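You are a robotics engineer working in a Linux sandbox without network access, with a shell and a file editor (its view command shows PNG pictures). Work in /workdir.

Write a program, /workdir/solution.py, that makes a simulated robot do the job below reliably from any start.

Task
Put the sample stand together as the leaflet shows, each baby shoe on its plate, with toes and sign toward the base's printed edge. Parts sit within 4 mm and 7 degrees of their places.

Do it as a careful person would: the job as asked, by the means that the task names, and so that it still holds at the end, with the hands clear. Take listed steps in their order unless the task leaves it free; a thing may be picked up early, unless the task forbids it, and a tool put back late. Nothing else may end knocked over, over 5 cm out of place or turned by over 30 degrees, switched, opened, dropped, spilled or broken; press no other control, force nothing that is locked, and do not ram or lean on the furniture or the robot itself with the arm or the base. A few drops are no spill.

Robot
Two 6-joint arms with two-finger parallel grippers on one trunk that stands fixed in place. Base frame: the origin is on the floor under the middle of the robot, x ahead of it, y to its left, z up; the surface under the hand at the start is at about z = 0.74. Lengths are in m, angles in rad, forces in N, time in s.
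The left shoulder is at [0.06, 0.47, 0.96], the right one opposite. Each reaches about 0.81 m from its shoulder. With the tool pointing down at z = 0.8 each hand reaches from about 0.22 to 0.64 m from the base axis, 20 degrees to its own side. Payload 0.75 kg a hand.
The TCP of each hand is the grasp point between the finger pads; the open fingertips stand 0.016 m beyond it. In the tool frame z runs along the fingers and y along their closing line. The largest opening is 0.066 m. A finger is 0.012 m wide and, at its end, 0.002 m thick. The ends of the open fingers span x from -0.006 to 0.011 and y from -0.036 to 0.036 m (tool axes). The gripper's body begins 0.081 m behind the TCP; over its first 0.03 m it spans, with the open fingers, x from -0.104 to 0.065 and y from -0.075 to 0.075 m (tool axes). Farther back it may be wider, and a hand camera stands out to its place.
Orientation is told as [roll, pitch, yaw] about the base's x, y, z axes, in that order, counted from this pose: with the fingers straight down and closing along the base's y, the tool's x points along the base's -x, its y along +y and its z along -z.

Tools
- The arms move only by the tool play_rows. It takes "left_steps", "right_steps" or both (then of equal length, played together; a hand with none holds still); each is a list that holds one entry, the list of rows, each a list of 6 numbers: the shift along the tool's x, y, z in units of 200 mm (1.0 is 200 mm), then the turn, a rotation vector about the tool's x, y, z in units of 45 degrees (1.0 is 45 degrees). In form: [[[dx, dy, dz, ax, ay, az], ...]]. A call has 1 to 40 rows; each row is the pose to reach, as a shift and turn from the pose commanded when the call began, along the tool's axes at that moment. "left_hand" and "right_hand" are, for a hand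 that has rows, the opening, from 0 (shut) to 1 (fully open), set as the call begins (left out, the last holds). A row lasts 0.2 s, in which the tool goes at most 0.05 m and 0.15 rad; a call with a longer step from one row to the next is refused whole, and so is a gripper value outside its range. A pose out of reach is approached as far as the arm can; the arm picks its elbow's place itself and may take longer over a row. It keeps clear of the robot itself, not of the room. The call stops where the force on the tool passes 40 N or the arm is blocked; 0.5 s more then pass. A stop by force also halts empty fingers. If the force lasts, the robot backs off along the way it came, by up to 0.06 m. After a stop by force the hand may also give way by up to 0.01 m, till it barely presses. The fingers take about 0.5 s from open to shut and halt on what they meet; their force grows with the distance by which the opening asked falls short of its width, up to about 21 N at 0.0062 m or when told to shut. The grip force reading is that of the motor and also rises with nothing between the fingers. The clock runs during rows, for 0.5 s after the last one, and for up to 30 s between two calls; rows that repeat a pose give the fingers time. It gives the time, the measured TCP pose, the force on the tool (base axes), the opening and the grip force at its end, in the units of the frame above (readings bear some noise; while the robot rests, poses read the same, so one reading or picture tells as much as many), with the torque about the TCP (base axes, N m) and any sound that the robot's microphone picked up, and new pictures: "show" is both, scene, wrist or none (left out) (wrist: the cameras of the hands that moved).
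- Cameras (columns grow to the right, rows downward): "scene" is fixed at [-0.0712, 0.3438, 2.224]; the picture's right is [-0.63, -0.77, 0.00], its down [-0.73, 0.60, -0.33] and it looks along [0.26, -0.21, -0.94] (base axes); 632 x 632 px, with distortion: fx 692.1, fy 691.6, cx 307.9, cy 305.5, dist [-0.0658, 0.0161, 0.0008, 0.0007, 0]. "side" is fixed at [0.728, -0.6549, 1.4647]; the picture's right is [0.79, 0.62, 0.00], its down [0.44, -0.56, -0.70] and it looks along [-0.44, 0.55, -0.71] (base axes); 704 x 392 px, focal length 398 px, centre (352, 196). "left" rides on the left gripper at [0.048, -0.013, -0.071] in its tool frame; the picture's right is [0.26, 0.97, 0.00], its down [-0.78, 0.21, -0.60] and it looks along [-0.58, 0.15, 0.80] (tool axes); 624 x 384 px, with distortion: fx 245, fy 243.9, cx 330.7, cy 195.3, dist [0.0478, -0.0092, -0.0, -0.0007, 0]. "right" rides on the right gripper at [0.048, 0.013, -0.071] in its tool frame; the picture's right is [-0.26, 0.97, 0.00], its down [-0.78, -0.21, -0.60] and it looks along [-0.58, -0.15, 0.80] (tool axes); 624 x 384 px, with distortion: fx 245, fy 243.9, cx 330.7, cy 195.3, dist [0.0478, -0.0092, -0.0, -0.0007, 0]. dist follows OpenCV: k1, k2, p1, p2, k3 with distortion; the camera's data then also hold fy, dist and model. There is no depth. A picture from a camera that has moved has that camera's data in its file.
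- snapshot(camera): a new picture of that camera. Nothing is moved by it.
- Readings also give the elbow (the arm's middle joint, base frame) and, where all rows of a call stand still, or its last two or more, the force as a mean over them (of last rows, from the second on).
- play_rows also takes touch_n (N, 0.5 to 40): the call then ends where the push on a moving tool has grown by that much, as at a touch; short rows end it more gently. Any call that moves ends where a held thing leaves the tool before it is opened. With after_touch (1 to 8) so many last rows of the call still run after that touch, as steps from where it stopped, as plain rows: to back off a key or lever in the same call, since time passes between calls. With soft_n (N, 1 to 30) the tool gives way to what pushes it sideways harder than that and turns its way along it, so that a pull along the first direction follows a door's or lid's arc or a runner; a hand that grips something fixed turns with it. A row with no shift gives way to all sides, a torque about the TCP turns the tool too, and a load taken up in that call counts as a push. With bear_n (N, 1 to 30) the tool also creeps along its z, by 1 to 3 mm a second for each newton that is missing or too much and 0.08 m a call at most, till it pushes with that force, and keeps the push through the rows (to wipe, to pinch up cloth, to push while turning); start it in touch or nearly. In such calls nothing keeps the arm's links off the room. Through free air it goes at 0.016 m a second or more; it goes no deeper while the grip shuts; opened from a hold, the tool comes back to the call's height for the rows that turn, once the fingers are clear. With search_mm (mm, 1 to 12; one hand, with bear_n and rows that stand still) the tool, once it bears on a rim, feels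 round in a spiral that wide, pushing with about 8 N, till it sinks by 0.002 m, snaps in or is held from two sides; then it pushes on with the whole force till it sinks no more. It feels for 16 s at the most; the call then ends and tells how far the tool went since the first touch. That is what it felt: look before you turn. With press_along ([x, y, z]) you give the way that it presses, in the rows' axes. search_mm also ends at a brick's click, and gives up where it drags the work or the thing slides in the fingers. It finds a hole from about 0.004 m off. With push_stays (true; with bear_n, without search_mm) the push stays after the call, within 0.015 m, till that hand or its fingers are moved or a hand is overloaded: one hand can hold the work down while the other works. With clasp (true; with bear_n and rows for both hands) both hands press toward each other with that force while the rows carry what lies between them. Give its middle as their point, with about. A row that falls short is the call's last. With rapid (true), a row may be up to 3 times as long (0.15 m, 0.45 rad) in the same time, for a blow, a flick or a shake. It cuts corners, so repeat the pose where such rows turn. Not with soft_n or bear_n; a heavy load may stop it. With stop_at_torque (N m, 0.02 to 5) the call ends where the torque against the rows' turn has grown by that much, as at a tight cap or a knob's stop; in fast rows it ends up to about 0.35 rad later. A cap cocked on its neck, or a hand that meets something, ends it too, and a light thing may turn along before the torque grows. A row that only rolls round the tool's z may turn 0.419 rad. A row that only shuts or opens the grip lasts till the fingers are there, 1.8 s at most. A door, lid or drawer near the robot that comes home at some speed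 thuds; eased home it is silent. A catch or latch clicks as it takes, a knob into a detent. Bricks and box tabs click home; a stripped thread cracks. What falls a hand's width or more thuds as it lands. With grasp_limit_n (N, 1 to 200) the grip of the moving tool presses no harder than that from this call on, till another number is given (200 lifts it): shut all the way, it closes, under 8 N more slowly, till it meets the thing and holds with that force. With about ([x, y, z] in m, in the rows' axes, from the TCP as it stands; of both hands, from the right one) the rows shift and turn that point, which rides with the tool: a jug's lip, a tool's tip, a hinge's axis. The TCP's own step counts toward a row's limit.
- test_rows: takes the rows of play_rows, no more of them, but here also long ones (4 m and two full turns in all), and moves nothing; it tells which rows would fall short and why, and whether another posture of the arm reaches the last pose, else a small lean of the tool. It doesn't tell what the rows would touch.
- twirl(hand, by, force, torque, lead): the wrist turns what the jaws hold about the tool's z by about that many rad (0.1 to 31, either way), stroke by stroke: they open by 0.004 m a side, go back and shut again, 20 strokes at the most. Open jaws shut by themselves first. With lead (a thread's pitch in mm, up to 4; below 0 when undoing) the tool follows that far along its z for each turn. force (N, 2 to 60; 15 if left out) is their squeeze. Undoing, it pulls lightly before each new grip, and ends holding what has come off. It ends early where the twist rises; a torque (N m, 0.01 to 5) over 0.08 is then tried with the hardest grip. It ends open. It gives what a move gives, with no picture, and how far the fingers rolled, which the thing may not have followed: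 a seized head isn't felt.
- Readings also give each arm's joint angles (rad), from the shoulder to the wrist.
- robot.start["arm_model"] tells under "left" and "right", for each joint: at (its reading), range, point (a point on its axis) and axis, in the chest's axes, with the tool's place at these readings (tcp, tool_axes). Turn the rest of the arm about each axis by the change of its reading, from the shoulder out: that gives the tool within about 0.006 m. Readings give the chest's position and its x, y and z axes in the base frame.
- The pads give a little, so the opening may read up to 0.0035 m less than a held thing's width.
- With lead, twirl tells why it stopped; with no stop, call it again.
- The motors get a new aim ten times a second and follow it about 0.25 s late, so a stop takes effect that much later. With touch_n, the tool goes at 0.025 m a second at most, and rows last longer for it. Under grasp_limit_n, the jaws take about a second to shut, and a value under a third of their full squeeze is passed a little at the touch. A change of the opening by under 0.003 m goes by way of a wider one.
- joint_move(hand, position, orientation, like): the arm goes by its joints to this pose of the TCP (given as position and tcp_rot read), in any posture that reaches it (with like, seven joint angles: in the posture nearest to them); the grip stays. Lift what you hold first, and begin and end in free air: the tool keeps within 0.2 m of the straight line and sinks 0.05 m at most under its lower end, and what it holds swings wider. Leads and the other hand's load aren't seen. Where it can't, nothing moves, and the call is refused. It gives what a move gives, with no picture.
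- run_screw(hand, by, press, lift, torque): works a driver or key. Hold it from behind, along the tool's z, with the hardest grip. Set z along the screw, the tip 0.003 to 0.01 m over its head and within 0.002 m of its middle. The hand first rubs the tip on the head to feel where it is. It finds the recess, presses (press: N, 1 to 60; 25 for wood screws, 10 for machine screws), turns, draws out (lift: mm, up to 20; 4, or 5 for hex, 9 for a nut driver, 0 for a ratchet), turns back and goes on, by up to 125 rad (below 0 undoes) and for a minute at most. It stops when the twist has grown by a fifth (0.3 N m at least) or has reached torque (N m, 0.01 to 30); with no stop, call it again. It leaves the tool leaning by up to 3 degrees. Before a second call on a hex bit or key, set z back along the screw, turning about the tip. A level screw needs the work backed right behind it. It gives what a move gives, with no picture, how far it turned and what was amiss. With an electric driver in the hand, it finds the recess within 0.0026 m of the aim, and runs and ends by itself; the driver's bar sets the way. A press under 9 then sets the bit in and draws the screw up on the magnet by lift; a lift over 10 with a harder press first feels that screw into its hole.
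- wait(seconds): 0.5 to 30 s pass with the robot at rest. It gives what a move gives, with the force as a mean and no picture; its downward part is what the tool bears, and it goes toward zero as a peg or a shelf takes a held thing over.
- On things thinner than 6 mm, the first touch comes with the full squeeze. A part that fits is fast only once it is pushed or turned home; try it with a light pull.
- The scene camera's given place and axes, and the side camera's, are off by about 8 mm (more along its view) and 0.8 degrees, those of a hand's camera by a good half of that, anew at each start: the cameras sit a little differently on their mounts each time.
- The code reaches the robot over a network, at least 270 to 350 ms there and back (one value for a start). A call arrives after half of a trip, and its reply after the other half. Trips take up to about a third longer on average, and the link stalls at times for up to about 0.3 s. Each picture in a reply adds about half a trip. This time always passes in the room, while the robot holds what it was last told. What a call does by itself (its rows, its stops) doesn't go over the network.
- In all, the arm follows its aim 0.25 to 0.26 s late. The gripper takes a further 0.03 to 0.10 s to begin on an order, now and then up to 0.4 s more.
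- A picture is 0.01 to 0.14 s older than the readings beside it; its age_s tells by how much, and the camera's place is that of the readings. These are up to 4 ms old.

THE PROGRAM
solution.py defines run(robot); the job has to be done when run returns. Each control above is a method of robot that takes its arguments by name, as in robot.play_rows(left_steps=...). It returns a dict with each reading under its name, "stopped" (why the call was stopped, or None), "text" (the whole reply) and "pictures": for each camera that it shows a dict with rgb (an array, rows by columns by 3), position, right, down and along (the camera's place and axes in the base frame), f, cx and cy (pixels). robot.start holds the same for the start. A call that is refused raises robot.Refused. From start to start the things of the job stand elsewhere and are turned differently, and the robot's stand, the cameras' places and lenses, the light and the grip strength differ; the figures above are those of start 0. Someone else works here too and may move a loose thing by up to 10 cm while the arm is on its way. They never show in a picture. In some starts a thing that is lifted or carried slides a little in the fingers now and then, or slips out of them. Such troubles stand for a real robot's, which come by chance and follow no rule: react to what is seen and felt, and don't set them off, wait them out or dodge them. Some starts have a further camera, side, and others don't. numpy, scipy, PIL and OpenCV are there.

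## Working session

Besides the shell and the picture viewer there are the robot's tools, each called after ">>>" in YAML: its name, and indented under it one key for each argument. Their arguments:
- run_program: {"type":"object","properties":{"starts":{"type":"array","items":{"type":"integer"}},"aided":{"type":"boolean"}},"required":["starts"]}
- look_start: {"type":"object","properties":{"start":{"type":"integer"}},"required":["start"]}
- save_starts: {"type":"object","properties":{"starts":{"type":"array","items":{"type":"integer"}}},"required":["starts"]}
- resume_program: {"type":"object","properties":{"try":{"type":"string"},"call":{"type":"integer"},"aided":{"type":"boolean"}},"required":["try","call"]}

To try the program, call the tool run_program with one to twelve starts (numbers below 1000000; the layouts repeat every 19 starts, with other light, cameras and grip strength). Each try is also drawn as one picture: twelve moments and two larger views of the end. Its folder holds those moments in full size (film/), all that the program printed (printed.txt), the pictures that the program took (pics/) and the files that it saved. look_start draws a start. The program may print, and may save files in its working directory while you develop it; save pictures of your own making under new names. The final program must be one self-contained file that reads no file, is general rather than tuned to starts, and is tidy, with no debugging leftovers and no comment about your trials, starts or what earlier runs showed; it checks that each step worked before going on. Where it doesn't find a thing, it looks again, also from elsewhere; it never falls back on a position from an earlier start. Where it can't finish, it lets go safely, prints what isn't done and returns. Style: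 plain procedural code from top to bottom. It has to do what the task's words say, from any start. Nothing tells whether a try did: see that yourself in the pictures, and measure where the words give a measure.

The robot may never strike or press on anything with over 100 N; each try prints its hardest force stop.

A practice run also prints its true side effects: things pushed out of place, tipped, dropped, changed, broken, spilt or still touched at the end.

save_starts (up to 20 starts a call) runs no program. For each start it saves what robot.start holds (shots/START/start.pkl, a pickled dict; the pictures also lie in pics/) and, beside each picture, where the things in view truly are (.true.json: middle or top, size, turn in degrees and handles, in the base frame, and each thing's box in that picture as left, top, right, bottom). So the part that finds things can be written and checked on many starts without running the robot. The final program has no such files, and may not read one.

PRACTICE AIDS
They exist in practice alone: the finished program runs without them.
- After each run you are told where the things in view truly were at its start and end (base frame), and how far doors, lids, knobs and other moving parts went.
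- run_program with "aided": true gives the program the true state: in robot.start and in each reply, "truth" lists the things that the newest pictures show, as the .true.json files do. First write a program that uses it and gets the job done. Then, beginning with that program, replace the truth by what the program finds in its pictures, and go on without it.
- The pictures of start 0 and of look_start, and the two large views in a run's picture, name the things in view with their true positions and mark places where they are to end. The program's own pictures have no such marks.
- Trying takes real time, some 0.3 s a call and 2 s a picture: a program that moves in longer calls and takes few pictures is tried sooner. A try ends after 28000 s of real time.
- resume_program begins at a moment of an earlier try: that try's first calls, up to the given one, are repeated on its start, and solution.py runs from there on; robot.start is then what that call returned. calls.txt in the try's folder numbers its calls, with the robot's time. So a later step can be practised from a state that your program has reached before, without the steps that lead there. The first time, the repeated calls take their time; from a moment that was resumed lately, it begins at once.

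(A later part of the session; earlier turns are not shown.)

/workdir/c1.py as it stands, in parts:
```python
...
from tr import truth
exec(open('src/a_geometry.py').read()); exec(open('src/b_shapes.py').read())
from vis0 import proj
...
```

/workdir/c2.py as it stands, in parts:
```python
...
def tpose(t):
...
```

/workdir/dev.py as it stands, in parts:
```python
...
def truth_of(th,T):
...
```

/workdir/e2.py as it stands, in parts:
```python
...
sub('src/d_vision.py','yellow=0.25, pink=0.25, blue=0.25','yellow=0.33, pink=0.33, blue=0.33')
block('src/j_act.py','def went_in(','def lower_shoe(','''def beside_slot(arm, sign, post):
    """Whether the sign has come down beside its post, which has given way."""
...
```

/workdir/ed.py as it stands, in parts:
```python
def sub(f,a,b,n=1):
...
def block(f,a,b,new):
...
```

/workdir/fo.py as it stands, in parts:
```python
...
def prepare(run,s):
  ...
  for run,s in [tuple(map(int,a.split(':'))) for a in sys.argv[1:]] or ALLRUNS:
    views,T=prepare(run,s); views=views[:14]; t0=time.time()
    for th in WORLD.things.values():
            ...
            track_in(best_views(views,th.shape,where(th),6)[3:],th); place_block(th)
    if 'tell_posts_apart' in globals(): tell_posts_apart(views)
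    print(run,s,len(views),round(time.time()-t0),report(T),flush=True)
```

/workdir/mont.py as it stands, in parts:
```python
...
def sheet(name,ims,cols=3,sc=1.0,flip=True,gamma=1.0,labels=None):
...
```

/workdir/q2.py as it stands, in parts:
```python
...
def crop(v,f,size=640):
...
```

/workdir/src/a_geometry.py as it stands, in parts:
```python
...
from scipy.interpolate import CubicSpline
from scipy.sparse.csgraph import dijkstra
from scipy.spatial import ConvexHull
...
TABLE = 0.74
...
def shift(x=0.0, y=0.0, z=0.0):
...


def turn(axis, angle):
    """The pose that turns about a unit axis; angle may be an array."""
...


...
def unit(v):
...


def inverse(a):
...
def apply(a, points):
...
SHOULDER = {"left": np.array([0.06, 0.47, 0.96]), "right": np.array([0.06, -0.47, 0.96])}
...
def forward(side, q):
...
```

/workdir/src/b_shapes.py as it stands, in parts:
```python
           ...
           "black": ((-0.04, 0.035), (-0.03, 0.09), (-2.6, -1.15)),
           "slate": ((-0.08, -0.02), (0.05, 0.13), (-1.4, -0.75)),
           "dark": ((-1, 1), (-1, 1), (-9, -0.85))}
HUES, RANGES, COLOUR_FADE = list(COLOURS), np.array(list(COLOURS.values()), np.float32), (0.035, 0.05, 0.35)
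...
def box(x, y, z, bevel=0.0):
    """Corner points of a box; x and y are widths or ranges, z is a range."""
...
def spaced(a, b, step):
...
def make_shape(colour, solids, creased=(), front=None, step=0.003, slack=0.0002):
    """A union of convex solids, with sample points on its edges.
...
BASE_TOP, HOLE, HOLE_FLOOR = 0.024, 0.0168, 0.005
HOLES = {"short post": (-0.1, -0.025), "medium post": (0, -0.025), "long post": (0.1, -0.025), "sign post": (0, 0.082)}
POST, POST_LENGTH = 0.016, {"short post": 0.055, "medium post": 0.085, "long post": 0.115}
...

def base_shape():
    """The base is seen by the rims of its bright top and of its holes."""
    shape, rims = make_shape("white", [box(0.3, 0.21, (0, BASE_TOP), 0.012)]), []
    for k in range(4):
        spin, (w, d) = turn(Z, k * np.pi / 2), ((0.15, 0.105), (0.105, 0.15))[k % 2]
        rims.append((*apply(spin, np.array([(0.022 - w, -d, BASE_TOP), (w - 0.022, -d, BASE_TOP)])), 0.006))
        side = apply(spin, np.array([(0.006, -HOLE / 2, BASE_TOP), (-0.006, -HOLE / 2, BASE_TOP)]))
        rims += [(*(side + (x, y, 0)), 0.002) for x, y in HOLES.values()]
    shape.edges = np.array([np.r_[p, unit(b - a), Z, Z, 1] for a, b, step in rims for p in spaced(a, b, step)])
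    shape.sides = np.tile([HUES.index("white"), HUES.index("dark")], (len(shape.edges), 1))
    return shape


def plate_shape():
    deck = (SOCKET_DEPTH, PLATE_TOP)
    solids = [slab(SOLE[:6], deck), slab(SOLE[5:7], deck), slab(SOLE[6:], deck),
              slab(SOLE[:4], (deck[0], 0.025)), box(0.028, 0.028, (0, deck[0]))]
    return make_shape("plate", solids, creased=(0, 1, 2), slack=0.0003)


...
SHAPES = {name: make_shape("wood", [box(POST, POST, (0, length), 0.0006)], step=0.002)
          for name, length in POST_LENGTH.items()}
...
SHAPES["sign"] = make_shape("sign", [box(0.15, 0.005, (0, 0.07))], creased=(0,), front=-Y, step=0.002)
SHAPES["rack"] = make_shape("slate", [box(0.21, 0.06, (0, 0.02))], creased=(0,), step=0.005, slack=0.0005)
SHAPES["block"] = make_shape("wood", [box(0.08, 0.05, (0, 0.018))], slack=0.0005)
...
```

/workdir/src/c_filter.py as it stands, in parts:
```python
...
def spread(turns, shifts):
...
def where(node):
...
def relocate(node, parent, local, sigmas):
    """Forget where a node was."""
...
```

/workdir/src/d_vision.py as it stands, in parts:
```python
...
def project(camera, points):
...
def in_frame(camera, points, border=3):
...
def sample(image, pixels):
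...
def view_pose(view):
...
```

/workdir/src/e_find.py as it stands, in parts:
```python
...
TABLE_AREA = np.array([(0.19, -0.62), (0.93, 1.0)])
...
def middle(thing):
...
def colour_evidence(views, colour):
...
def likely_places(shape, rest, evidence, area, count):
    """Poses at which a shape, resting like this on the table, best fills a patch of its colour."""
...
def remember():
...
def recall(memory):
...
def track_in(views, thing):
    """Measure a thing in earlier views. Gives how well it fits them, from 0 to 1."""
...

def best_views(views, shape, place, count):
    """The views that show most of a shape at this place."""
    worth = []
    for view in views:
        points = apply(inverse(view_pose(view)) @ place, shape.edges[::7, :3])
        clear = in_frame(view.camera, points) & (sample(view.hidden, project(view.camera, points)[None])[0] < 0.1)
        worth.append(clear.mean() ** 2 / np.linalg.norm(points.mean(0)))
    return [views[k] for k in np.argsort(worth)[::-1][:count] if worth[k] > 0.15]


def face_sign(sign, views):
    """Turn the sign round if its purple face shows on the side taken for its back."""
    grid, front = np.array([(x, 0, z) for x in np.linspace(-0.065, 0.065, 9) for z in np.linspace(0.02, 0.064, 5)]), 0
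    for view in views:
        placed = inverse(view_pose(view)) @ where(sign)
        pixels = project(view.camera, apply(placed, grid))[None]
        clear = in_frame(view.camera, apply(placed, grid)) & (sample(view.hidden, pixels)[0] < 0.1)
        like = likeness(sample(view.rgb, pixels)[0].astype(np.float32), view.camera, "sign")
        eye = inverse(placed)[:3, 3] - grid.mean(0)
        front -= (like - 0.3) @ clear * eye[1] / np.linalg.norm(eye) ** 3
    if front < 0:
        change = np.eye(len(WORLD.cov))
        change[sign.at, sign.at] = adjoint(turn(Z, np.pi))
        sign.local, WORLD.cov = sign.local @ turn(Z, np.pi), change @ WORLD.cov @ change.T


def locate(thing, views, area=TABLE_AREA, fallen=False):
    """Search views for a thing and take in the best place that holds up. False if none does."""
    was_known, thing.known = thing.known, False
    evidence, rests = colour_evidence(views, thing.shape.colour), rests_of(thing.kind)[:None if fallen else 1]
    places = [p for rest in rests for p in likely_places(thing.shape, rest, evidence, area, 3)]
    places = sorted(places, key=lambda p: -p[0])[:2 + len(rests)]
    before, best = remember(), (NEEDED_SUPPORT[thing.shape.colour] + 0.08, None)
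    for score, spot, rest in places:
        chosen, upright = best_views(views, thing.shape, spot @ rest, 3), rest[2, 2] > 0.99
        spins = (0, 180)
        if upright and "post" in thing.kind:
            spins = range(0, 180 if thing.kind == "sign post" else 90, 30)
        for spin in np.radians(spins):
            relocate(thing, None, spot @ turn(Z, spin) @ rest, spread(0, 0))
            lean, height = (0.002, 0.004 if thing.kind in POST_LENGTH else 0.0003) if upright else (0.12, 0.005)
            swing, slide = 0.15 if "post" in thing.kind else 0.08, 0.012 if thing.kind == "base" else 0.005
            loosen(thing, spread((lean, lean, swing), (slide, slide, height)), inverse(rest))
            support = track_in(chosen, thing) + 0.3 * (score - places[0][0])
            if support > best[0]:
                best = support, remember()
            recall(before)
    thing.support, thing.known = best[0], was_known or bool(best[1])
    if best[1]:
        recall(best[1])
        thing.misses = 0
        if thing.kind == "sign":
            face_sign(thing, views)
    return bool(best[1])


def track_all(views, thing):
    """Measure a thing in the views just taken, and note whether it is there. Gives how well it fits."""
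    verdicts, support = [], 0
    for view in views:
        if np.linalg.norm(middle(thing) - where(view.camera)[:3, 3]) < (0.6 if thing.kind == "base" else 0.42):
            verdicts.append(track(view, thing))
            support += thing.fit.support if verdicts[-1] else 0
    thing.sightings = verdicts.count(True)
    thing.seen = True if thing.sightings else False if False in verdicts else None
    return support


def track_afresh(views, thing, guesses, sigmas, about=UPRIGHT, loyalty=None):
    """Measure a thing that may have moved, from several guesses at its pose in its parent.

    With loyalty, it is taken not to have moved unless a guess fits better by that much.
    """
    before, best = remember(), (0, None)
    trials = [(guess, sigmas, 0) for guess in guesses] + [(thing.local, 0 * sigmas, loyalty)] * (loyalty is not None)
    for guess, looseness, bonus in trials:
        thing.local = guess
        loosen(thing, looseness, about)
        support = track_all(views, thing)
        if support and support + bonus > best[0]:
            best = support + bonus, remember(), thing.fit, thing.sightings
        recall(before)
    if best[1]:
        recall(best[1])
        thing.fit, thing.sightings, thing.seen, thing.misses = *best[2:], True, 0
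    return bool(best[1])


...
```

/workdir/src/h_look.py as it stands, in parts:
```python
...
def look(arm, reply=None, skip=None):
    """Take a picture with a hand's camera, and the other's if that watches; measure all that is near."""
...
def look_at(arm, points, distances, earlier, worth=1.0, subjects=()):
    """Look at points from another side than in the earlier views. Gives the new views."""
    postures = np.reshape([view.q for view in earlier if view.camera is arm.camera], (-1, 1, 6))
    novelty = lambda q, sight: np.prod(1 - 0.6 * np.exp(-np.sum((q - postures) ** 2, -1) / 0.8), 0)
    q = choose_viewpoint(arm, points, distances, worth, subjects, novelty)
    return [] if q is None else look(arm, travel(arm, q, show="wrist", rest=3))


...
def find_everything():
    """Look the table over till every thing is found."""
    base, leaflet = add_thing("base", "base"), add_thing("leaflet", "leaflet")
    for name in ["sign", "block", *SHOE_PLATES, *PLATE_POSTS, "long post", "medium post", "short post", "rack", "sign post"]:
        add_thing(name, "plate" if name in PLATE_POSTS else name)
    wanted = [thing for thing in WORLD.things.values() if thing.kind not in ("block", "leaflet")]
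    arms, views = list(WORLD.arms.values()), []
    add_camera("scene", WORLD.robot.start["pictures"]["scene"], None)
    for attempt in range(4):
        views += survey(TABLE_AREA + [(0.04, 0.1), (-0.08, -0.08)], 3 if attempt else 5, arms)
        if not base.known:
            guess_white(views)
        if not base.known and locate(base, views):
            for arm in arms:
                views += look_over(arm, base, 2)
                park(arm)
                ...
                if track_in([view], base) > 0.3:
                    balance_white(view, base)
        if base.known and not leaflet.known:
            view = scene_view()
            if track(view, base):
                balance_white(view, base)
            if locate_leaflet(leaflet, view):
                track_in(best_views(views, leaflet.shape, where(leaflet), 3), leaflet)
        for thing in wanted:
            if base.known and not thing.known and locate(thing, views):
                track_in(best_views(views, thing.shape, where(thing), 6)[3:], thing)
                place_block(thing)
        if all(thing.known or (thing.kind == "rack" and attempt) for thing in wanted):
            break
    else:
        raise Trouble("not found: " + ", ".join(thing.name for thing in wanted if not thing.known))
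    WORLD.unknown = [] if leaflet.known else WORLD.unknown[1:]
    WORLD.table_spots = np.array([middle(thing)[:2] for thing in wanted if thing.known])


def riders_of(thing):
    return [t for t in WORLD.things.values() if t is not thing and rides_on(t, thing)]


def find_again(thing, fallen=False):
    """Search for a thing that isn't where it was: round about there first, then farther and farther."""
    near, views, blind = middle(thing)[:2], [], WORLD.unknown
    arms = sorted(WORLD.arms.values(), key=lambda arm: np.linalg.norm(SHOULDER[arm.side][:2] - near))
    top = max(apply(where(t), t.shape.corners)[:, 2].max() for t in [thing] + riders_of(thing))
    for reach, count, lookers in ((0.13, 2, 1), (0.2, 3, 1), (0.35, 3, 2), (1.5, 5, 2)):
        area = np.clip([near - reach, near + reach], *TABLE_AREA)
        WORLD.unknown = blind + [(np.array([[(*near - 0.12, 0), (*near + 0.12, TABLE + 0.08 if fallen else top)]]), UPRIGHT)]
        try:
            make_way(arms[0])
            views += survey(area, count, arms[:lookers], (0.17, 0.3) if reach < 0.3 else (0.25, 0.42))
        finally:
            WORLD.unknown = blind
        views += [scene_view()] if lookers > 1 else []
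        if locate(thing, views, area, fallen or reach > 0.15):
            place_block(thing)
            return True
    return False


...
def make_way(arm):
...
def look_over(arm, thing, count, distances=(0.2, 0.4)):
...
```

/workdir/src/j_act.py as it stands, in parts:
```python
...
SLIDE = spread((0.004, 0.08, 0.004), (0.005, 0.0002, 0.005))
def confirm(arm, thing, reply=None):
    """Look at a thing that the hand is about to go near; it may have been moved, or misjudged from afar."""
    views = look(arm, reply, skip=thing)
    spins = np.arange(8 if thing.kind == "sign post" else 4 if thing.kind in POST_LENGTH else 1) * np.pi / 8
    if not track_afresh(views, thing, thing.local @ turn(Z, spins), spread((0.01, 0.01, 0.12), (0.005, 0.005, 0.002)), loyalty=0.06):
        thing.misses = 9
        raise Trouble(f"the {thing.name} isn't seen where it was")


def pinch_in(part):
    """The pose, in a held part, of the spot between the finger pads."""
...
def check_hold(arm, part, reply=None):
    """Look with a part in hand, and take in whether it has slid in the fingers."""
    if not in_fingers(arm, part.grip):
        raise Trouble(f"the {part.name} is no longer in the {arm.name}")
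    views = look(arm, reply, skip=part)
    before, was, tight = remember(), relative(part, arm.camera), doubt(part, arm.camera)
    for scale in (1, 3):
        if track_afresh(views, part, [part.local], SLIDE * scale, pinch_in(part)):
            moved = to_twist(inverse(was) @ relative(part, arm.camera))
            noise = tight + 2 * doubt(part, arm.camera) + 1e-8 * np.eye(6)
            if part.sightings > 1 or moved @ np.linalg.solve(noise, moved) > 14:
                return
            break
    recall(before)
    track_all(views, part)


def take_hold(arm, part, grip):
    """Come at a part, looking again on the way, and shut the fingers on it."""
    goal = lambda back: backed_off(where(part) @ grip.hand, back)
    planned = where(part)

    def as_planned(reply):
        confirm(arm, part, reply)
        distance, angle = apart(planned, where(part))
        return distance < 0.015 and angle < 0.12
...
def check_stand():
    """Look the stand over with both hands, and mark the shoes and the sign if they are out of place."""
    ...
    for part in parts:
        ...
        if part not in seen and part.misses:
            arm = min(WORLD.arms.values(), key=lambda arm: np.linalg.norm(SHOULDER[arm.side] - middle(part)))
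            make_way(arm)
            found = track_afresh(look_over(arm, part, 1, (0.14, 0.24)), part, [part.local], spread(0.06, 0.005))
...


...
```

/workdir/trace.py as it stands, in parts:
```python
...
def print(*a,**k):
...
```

View /workdir/v/a.png

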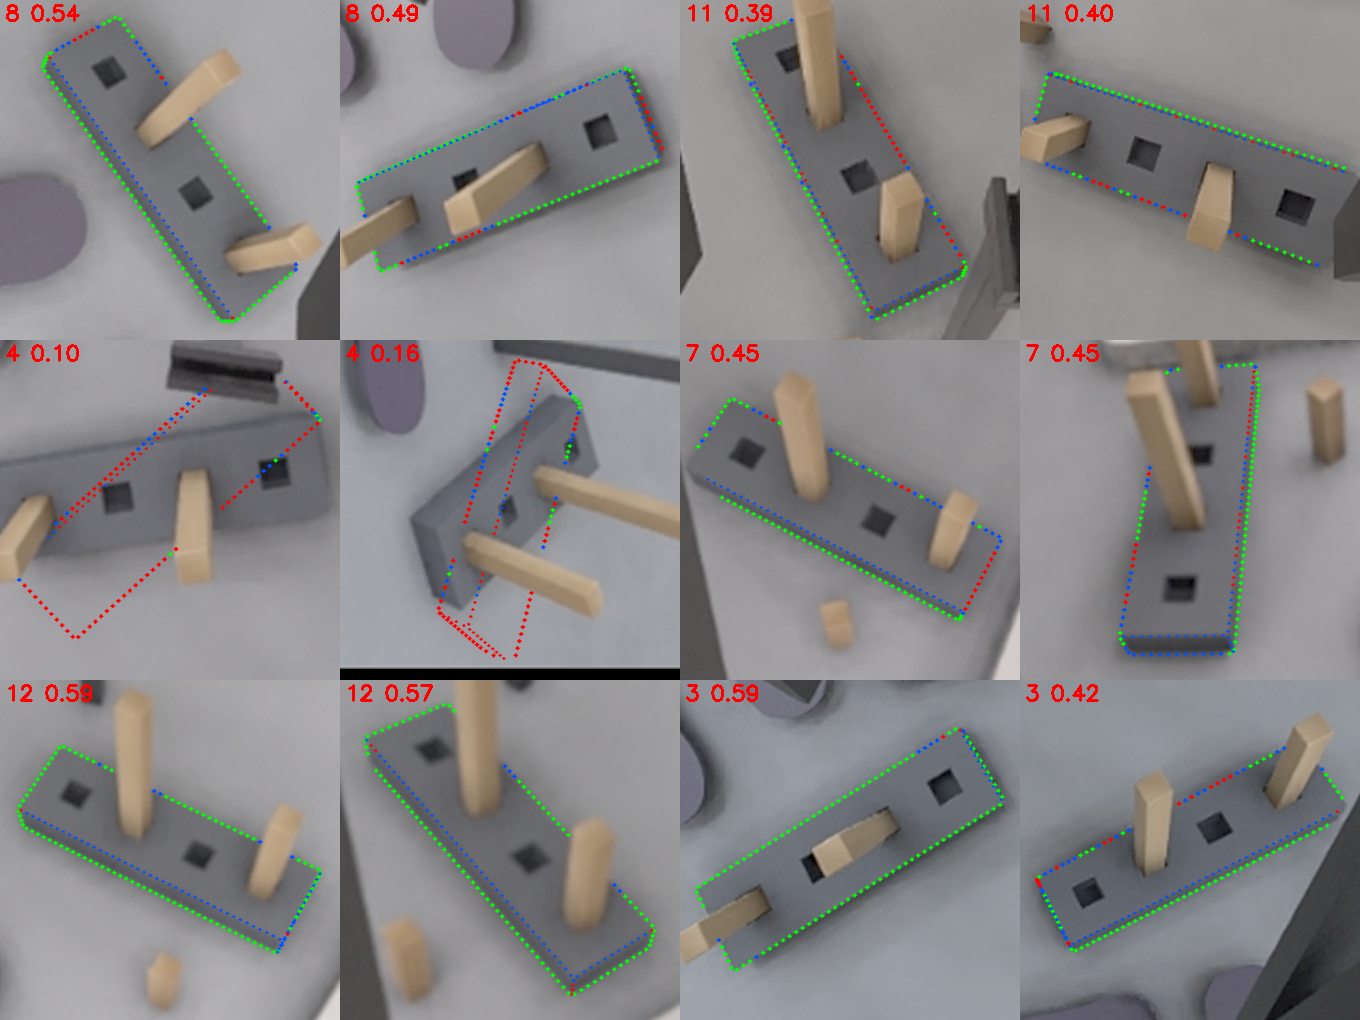

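```bash
cd /workdir; cp -r src src_v3; cat > e5.py <<'EOF'
from ed import *
# rack with holes
block('src/b_shapes.py','def base_shape():','def plate_shape():','''def add_rims(shape, rims, holes):
    """Add edges of a shape's top against the dark: rims, given by their ends and step, and square holes."""
    top = shape.high[2]
    for spin in turn(Z, np.arange(4) * np.pi / 2):
        side = apply(spin, np.array([(0.006, -HOLE / 2, top), (-0.006, -HOLE / 2, top)]))
        rims = rims + [(*(side + (x, y, 0)), 0.002) for x, y in holes]
    edges = [np.r_[p, unit(b - a), Z, Z, 1] for a, b, step in rims for p in spaced(a, b, step)]
    shape.edges = np.vstack([shape.edges, edges])
    shape.sides = np.vstack([shape.sides, np.tile([HUES.index(shape.colour), HUES.index("dark")], (len(edges), 1))])
    return shape


def base_shape():
    """The base is seen by the rims of its bright top and of its holes alone."""
    shape, rims = make_shape("white", [box(0.3, 0.21, (0, BASE_TOP), 0.012)]), []
    shape.edges, shape.sides = shape.edges[:0], shape.sides[:0]
    for k, (w, d) in enumerate([(0.128, 0.105), (0.083, 0.15)] * 2):
        rims.append((*apply(turn(Z, k * np.pi / 2), np.array([(-w, -d, BASE_TOP), (w, -d, BASE_TOP)])), 0.006))
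    return add_rims(shape, rims, HOLES.values())


''')
sub('src/b_shapes.py','''SHAPES["rack"] = make_shape("slate", [box(0.21, 0.06, (0, 0.02))], creased=(0,), step=0.005, slack=0.0005)''',
'''SHAPES["rack"] = add_rims(make_shape("slate", [box(0.21, 0.06, (0, 0.02))], step=0.005, slack=0.0005),
                          [], [(x, 0) for x in (-0.075, -0.025, 0.025, 0.075)])''')
sub('src/b_shapes.py','(-1.4, -0.75))','(-1.4, -0.87))')
# views from different sides
block('src/e_find.py','def best_views(','def face_sign(','''def best_views(views, shape, place, count):
    """The views that show most of a shape at this place, and from different sides."""
    worth, sides, chosen = [], [], []
    for view in views:
        placed = inverse(view_pose(view)) @ place
        points = apply(placed, shape.edges[::7, :3])
        clear = in_frame(view.camera, points) & (sample(view.hidden, project(view.camera, points)[None])[0] < 0.1)
        worth.append(clear.mean() ** 2 / np.linalg.norm(points.mean(0)))
        sides.append(unit(inverse(placed)[:3, 3]))
    worth = np.where(np.array(worth) > 0.15, worth, 0)
    while len(chosen) < count and worth.any():
        best = worth.argmax()
        chosen.append(views[best])
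        worth *= 1 - 0.5 * np.exp(-np.sum((sides - sides[best]) ** 2, 1) / 0.2)
        worth[best] = 0
    return chosen


''')
sub('src/e_find.py','''        spins = (0, 180)
        if upright and "post" in thing.kind:
            spins = range(0, 180 if thing.kind == "sign post" else 90, 30)
        for spin in np.radians(spins):
            relocate(thing, None, spot @ turn(Z, spin) @ rest, spread(0, 0))
''','''        guesses = shift(np.arange(-3, 4) * 0.013) if thing.kind == "rack" else turn(Z, (0, np.pi))
        if upright and "post" in thing.kind:
            guesses = turn(Z, np.radians(range(0, 180 if thing.kind == "sign post" else 90, 30)))
        for guess in guesses:
            relocate(thing, None, spot @ guess @ rest, spread(0, 0))
''')
sub('src/e_find.py','''def track_all(views, thing):''','''def tell_posts_apart(views):
    """The posts differ in length alone: name each by the length that fits it best."""
    names, before, fits = list(POST_LENGTH), remember(), np.zeros((3, 3))
    posts = [WORLD.things[name] for name in names]
    for i, post in enumerate(posts):
        chosen = best_views(views, SHAPES["long post"], where(post), 4)
        for j, name in enumerate(names):
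            post.shape = SHAPES[name]
            relocate(post, None, shift(z=TABLE + 0.002 - post.local[2, 3]) @ post.local, spread((0.002, 0.002, 0.1), 0.003))
            fits[i, j] = track_in(chosen, post)
            recall(before)
        post.shape = SHAPES[post.kind]
    for post, j in zip(posts, linear_sum_assignment(-fits)[1]):
        post.name, post.kind, post.shape = names[j], names[j], SHAPES[names[j]]
        WORLD.things[post.name] = post


def track_all(views, thing):''')
sub('src/a_geometry.py','from scipy.sparse','from scipy.optimize import linear_sum_assignment\nfrom scipy.sparse')
sub('src/e_find.py','''    With loyalty, it is taken not to have moved unless a guess fits better by that much.
    """
    before, best = remember(), (0, None)
    trials = [(guess, sigmas, 0) for guess in guesses] + [(thing.local, 0 * sigmas, loyalty)] * (loyalty is not None)
''','''    With loyalty, it is taken not to have moved unless a guess fits better by that much, nor to
    have moved far unless that fits better again.
    """
    before, best, trials = remember(), (0, None), [(guess, sigmas, 0) for guess in guesses]
    if loyalty:
        trials += [(thing.local, 0 * sigmas, loyalty), (thing.local, 3 * sigmas, -2 * loyalty)]
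''')
block('src/j_act.py','''    views = look(arm, reply, skip=part)
    before, was''','def take_hold(','''    track_afresh(look(arm, reply, skip=part)[::-1], part, [part.local], SLIDE, pinch_in(part), loyalty=0.03)


''')
sub('src/j_act.py','''    spins = np.arange(8 if thing.kind == "sign post" else 4 if thing.kind in POST_LENGTH else 1) * np.pi / 8
''','''    spins = np.pi / 8 * (np.arange(-3, 5) if thing.kind == "sign post" else np.arange(-1, 3) if thing.kind in POST_LENGTH else np.zeros(1))
''')
sub('src/h_look.py','''    postures = np.reshape([view.q for view in earlier if view.camera is arm.camera], (-1, 1, 6))
    novelty = lambda q, sight: np.prod(1 - 0.6 * np.exp(-np.sum((q - postures) ** 2, -1) / 0.8), 0)
    q = choose''','''    eyes = np.reshape([view.eye[:3, 3] for view in earlier], (-1, 1, 3))

    def novelty(q, sight):
        gaps = np.linalg.norm((forward(arm.side, q) @ arm.camera.local)[:, :3, 3] - eyes, axis=-1)
        return np.prod(1 - 0.6 * np.exp(-(gaps / distances[0] * 1.5) ** 2), 0)

    q = choose''')
sub('src/h_look.py','''        for thing in wanted:
            if base.known and not thing.known and locate(thing, views):''','''        for post in posts if not all(post.known for post in posts) else ():
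            post.known = False
        for thing in wanted:
            if base.known and not thing.known and locate(thing, views):''')
sub('src/h_look.py','''    arms, views = list(WORLD.arms.values()), []
    add_camera''','''    arms, posts, views = list(WORLD.arms.values()), [WORLD.things[name] for name in POST_LENGTH], []
    add_camera''')
sub('src/h_look.py','''    WORLD.unknown = [] if leaflet.known else WORLD.unknown[1:]
''','''    look_closer(posts + [WORLD.things["sign post"]], views)
    WORLD.unknown = [] if leaflet.known else WORLD.unknown[1:]
''')
sub('src/h_look.py','''def riders_of(thing):''','''def around(point, reach):
    return np.clip([point[:2] - reach, point[:2] + reach], *TABLE_AREA)


def nearest_arms(point):
    return sorted(WORLD.arms.values(), key=lambda arm: np.linalg.norm(SHOULDER[arm.side] - point))


def look_closer(posts, views):
    """Thin posts are easily misjudged from afar: look at each from two sides, and find it anew."""
    for post in posts:
        arm = nearest_arms(middle(post))[0]
        make_way(arm)
        views = views + look_over(arm, post, 2, (0.2, 0.3))
    tell_posts_apart(views)
    locate(WORLD.things["rack"], views)
    for post in posts:
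        locate(post, views, around(middle(post), 0.045))


def riders_of(thing):''')
sub('src/h_look.py','''    near, views, blind = middle(thing)[:2], [], WORLD.unknown
    arms = sorted(WORLD.arms.values(), key=lambda arm: np.linalg.norm(SHOULDER[arm.side][:2] - near))
''','''    near, views, blind, arms = middle(thing)[:2], [], WORLD.unknown, nearest_arms(middle(thing))
''')
sub('src/h_look.py','area = np.clip([near - reach, near + reach], *TABLE_AREA)','area = around(near, reach)')
sub('src/j_act.py','''            arm = min(WORLD.arms.values(), key=lambda arm: np.linalg.norm(SHOULDER[arm.side] - middle(part)))
''','''            arm = nearest_arms(middle(part))[0]
''')
sub('fo.py',"""    if 'tell_posts_apart' in globals(): tell_posts_apart(views)
""","""    P=[WORLD.things[n] for n in POST_LENGTH]
    if all(p.known for p in P):
        tell_posts_apart(views); locate(WORLD.things['rack'],views)
        for p in P+[WORLD.things['sign post']]:
            if p.known: locate(p,views,around(middle(p),.045))
""")
sub('fo.py','views=views[:14]; ','')
EOF
python3 e5.py && (python3 fo.py 20:0 20:1 20:5 20:6 20:7 20:9 20:10 > fo1.txt &  python3 fo.py 20:13 19:2 19:3 19:4 19:8 19:11 19:12 > fo2.txt; wait); cat fo1.txt fo2.txt
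```

```text
20 0 20 32  blue shoe 0.50 3/-1;
20 1 14 28  high plate 0.46 2/0;
20 5 14 30  pink shoe 0.46 3/0; high plate 0.49 3/0;
20 6 14 31 
20 7 20 36 
20 9 14 30 
20 10 20 27  long post MISSING;
20 13 20 32 
19 2 14 29  yellow shoe 0.49 2/0; blue shoe 0.48 2/-0;
19 3 20 36  sign post 0.75 7/-8;
19 4 14 32 
19 8 20 38 
19 11 20 36 
19 12 14 30  blue shoe 0.47 1/1; high plate 0.50 1/0; sign post 0.68 5/73;
```

```bash
cd /workdir; cat > q7.py <<'EOF'
exec(open('fo.py').read().split("if __name__")[0]); exec(open('q2.py').read().split("if __name__")[0].split('\n',1)[1])
np.set_printoptions(precision=2,suppress=True)
ims=[];lab=[]
for run,s,name in ((20,10,'long post'),(19,12,'sign post')):
    views,T=prepare(run,s); eb=truth_of(WORLD.things['base'],T)[0]/1e3
    th=WORLD.things[name]; ev=colour_evidence(views,th.shape.colour)
    print([(round(float(p[0]),2),p[1][:2,3]) for p in likely_places(th.shape,np.eye(4),ev,TABLE_AREA,6)],[(t['name'],t['centre']) for t in T if 'post' in t['name']])
    for t in T:
        n,P=tpose(t)
        if n==name: relocate(th,None,shift(eb[0],eb[1])@P,spread((.002,.002,.05),(.003,.003,.002)))
    for v in best_views(views,th.shape,where(th),4):
        sup=track_in([v],th)
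        if th.fit: ims.append(crop(v,th.fit,340)); lab.append(f'{s} {th.fit.support:.2f}')
sheet('a',ims,cols=4,sc=1,flip=False,labels=lab)
EOF
python3 q7.py
```

```text
[(0.44, array([0.61, 0.37])), (0.42, array([0.59, 0.28])), (0.36, array([0.54, 0.51])), (0.25, array([ 0.5 , -0.21])), (0.23, array([ 0.5 , -0.16])), (0.23, array([ 0.5 , -0.19]))] [('short post', [0.53, 0.512, 0.767]), ('medium post', [0.585, 0.28, 0.787]), ('long post', [0.603, 0.378, 0.802]), ('sign post', [0.472, 0.351, 0.831]), ('post rack', [0.599, 0.354, 0.75]), ('post rack', [0.599, 0.354, 0.75])]
[(0.45, array([0.71, 0.53])), (0.24, array([0.67, 0.55])), (0.2, array([0.74, 0.52])), (0.17, array([0.78, 0.5 ])), (0.15, array([0.65, 0.56])), (0.15, array([0.64, 0.45]))] [('short post', [0.514, 0.373, 0.767]), ('medium post', [0.612, 0.345, 0.787]), ('long post', [0.616, 0.445, 0.802]), ('sign post', [0.716, 0.532, 0.831]), ('post rack', [0.615, 0.42, 0.75]), ('post rack', [0.615, 0.42, 0.75])]
```

View /workdir/v/a.png

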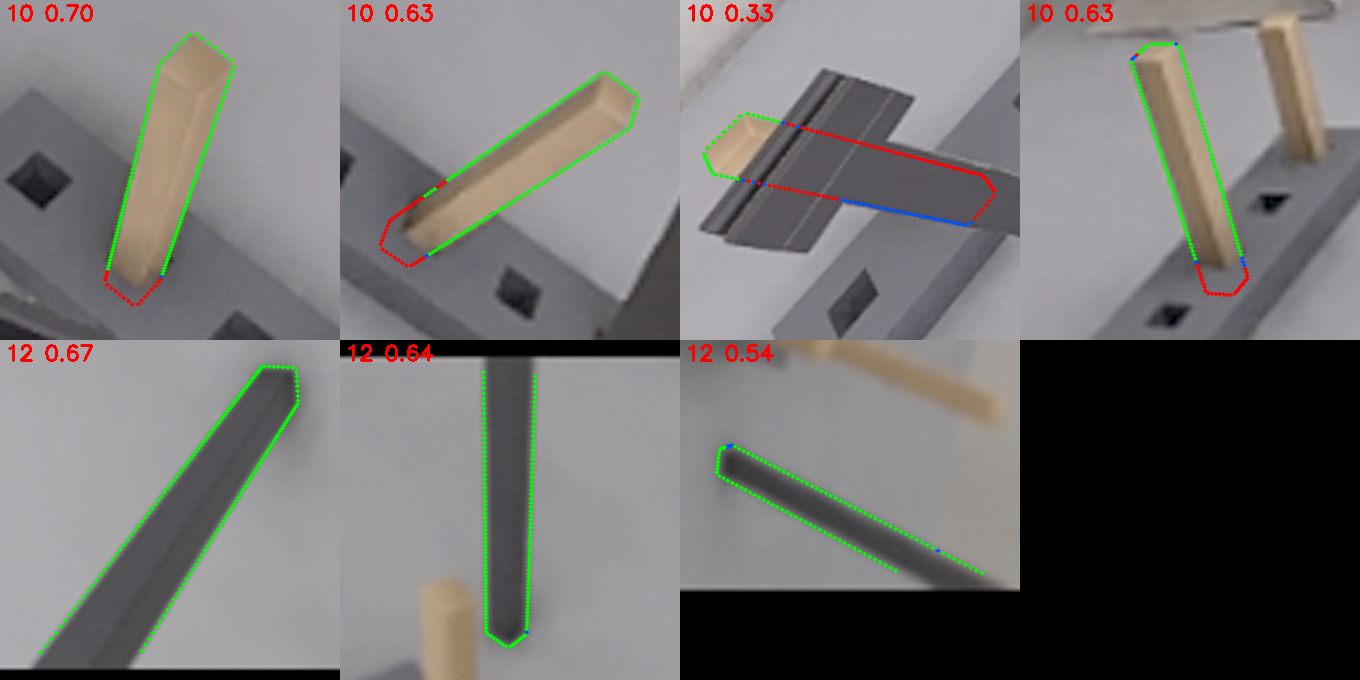

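```bash
cd /workdir; ls; wc -l src/*.py; cat solution.py; ls runs 2>/dev/null | tail -5
```

```text
all20.pkl
b_shapes_ba.py
ba.py
c1.py
c2.py
cal.pkl
cal0.py
cal1.py
cal2.py
col.pkl
cu.py
dev.py
ds.py
e1.py
e2.py
e3.py
e4.py
e5.py
ed.py
ex.py
fin.py
fing.pkl
fo.py
fo1.txt
fo2.txt
kin.py
ld.py
leaf.pkl
lib0.py
lib1.py
m1.py
m2.py
m3.py
m4.py
m5.py
m6.py
m7.py
m8.py
mont.py
ov.py
pics
q1.py
q2.py
q3.py
q4.py
q5.py
q6.py
q7.py
runs
seg.sh
sh.py
sh2.py
shoe_ds.pkl
shoe_fit.pkl
shoe_p.pkl
shoeviews.pkl
shots
sm.py
solution.py
sp.pkl
sp20.pkl
src
src.pkl
src_v1
src_v2
src_v2.pkl
src_v3
start0
t1.py
t2.py
t3.py
t4.py
t5.py
t6.py
t7.py
t8.py
t9.py
tr.py
trace.py
v
vis0.py
wr.py
   143 src/a_geometry.py
   219 src/b_shapes.py
   126 src/c_filter.py
   361 src/d_vision.py
   270 src/e_find.py
   110 src/f_motion.py
   148 src/g_room.py
   255 src/h_look.py
   252 src/i_plan.py
   409 src/j_act.py
  2293 total
import glob,os
os.environ['OMP_NUM_THREADS']=os.environ['OPENBLAS_NUM_THREADS']='1'
for f in sorted(glob.glob('/workdir/src/[a-z]_*.py')): exec(compile(open(f).read(),f,'exec'))
cv2.setNumThreads(1)
exec(open('/workdir/dev.py').read())
exec(open('/workdir/trace.py').read())
020_start13
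020_start5
020_start6
020_start7
020_start9
```

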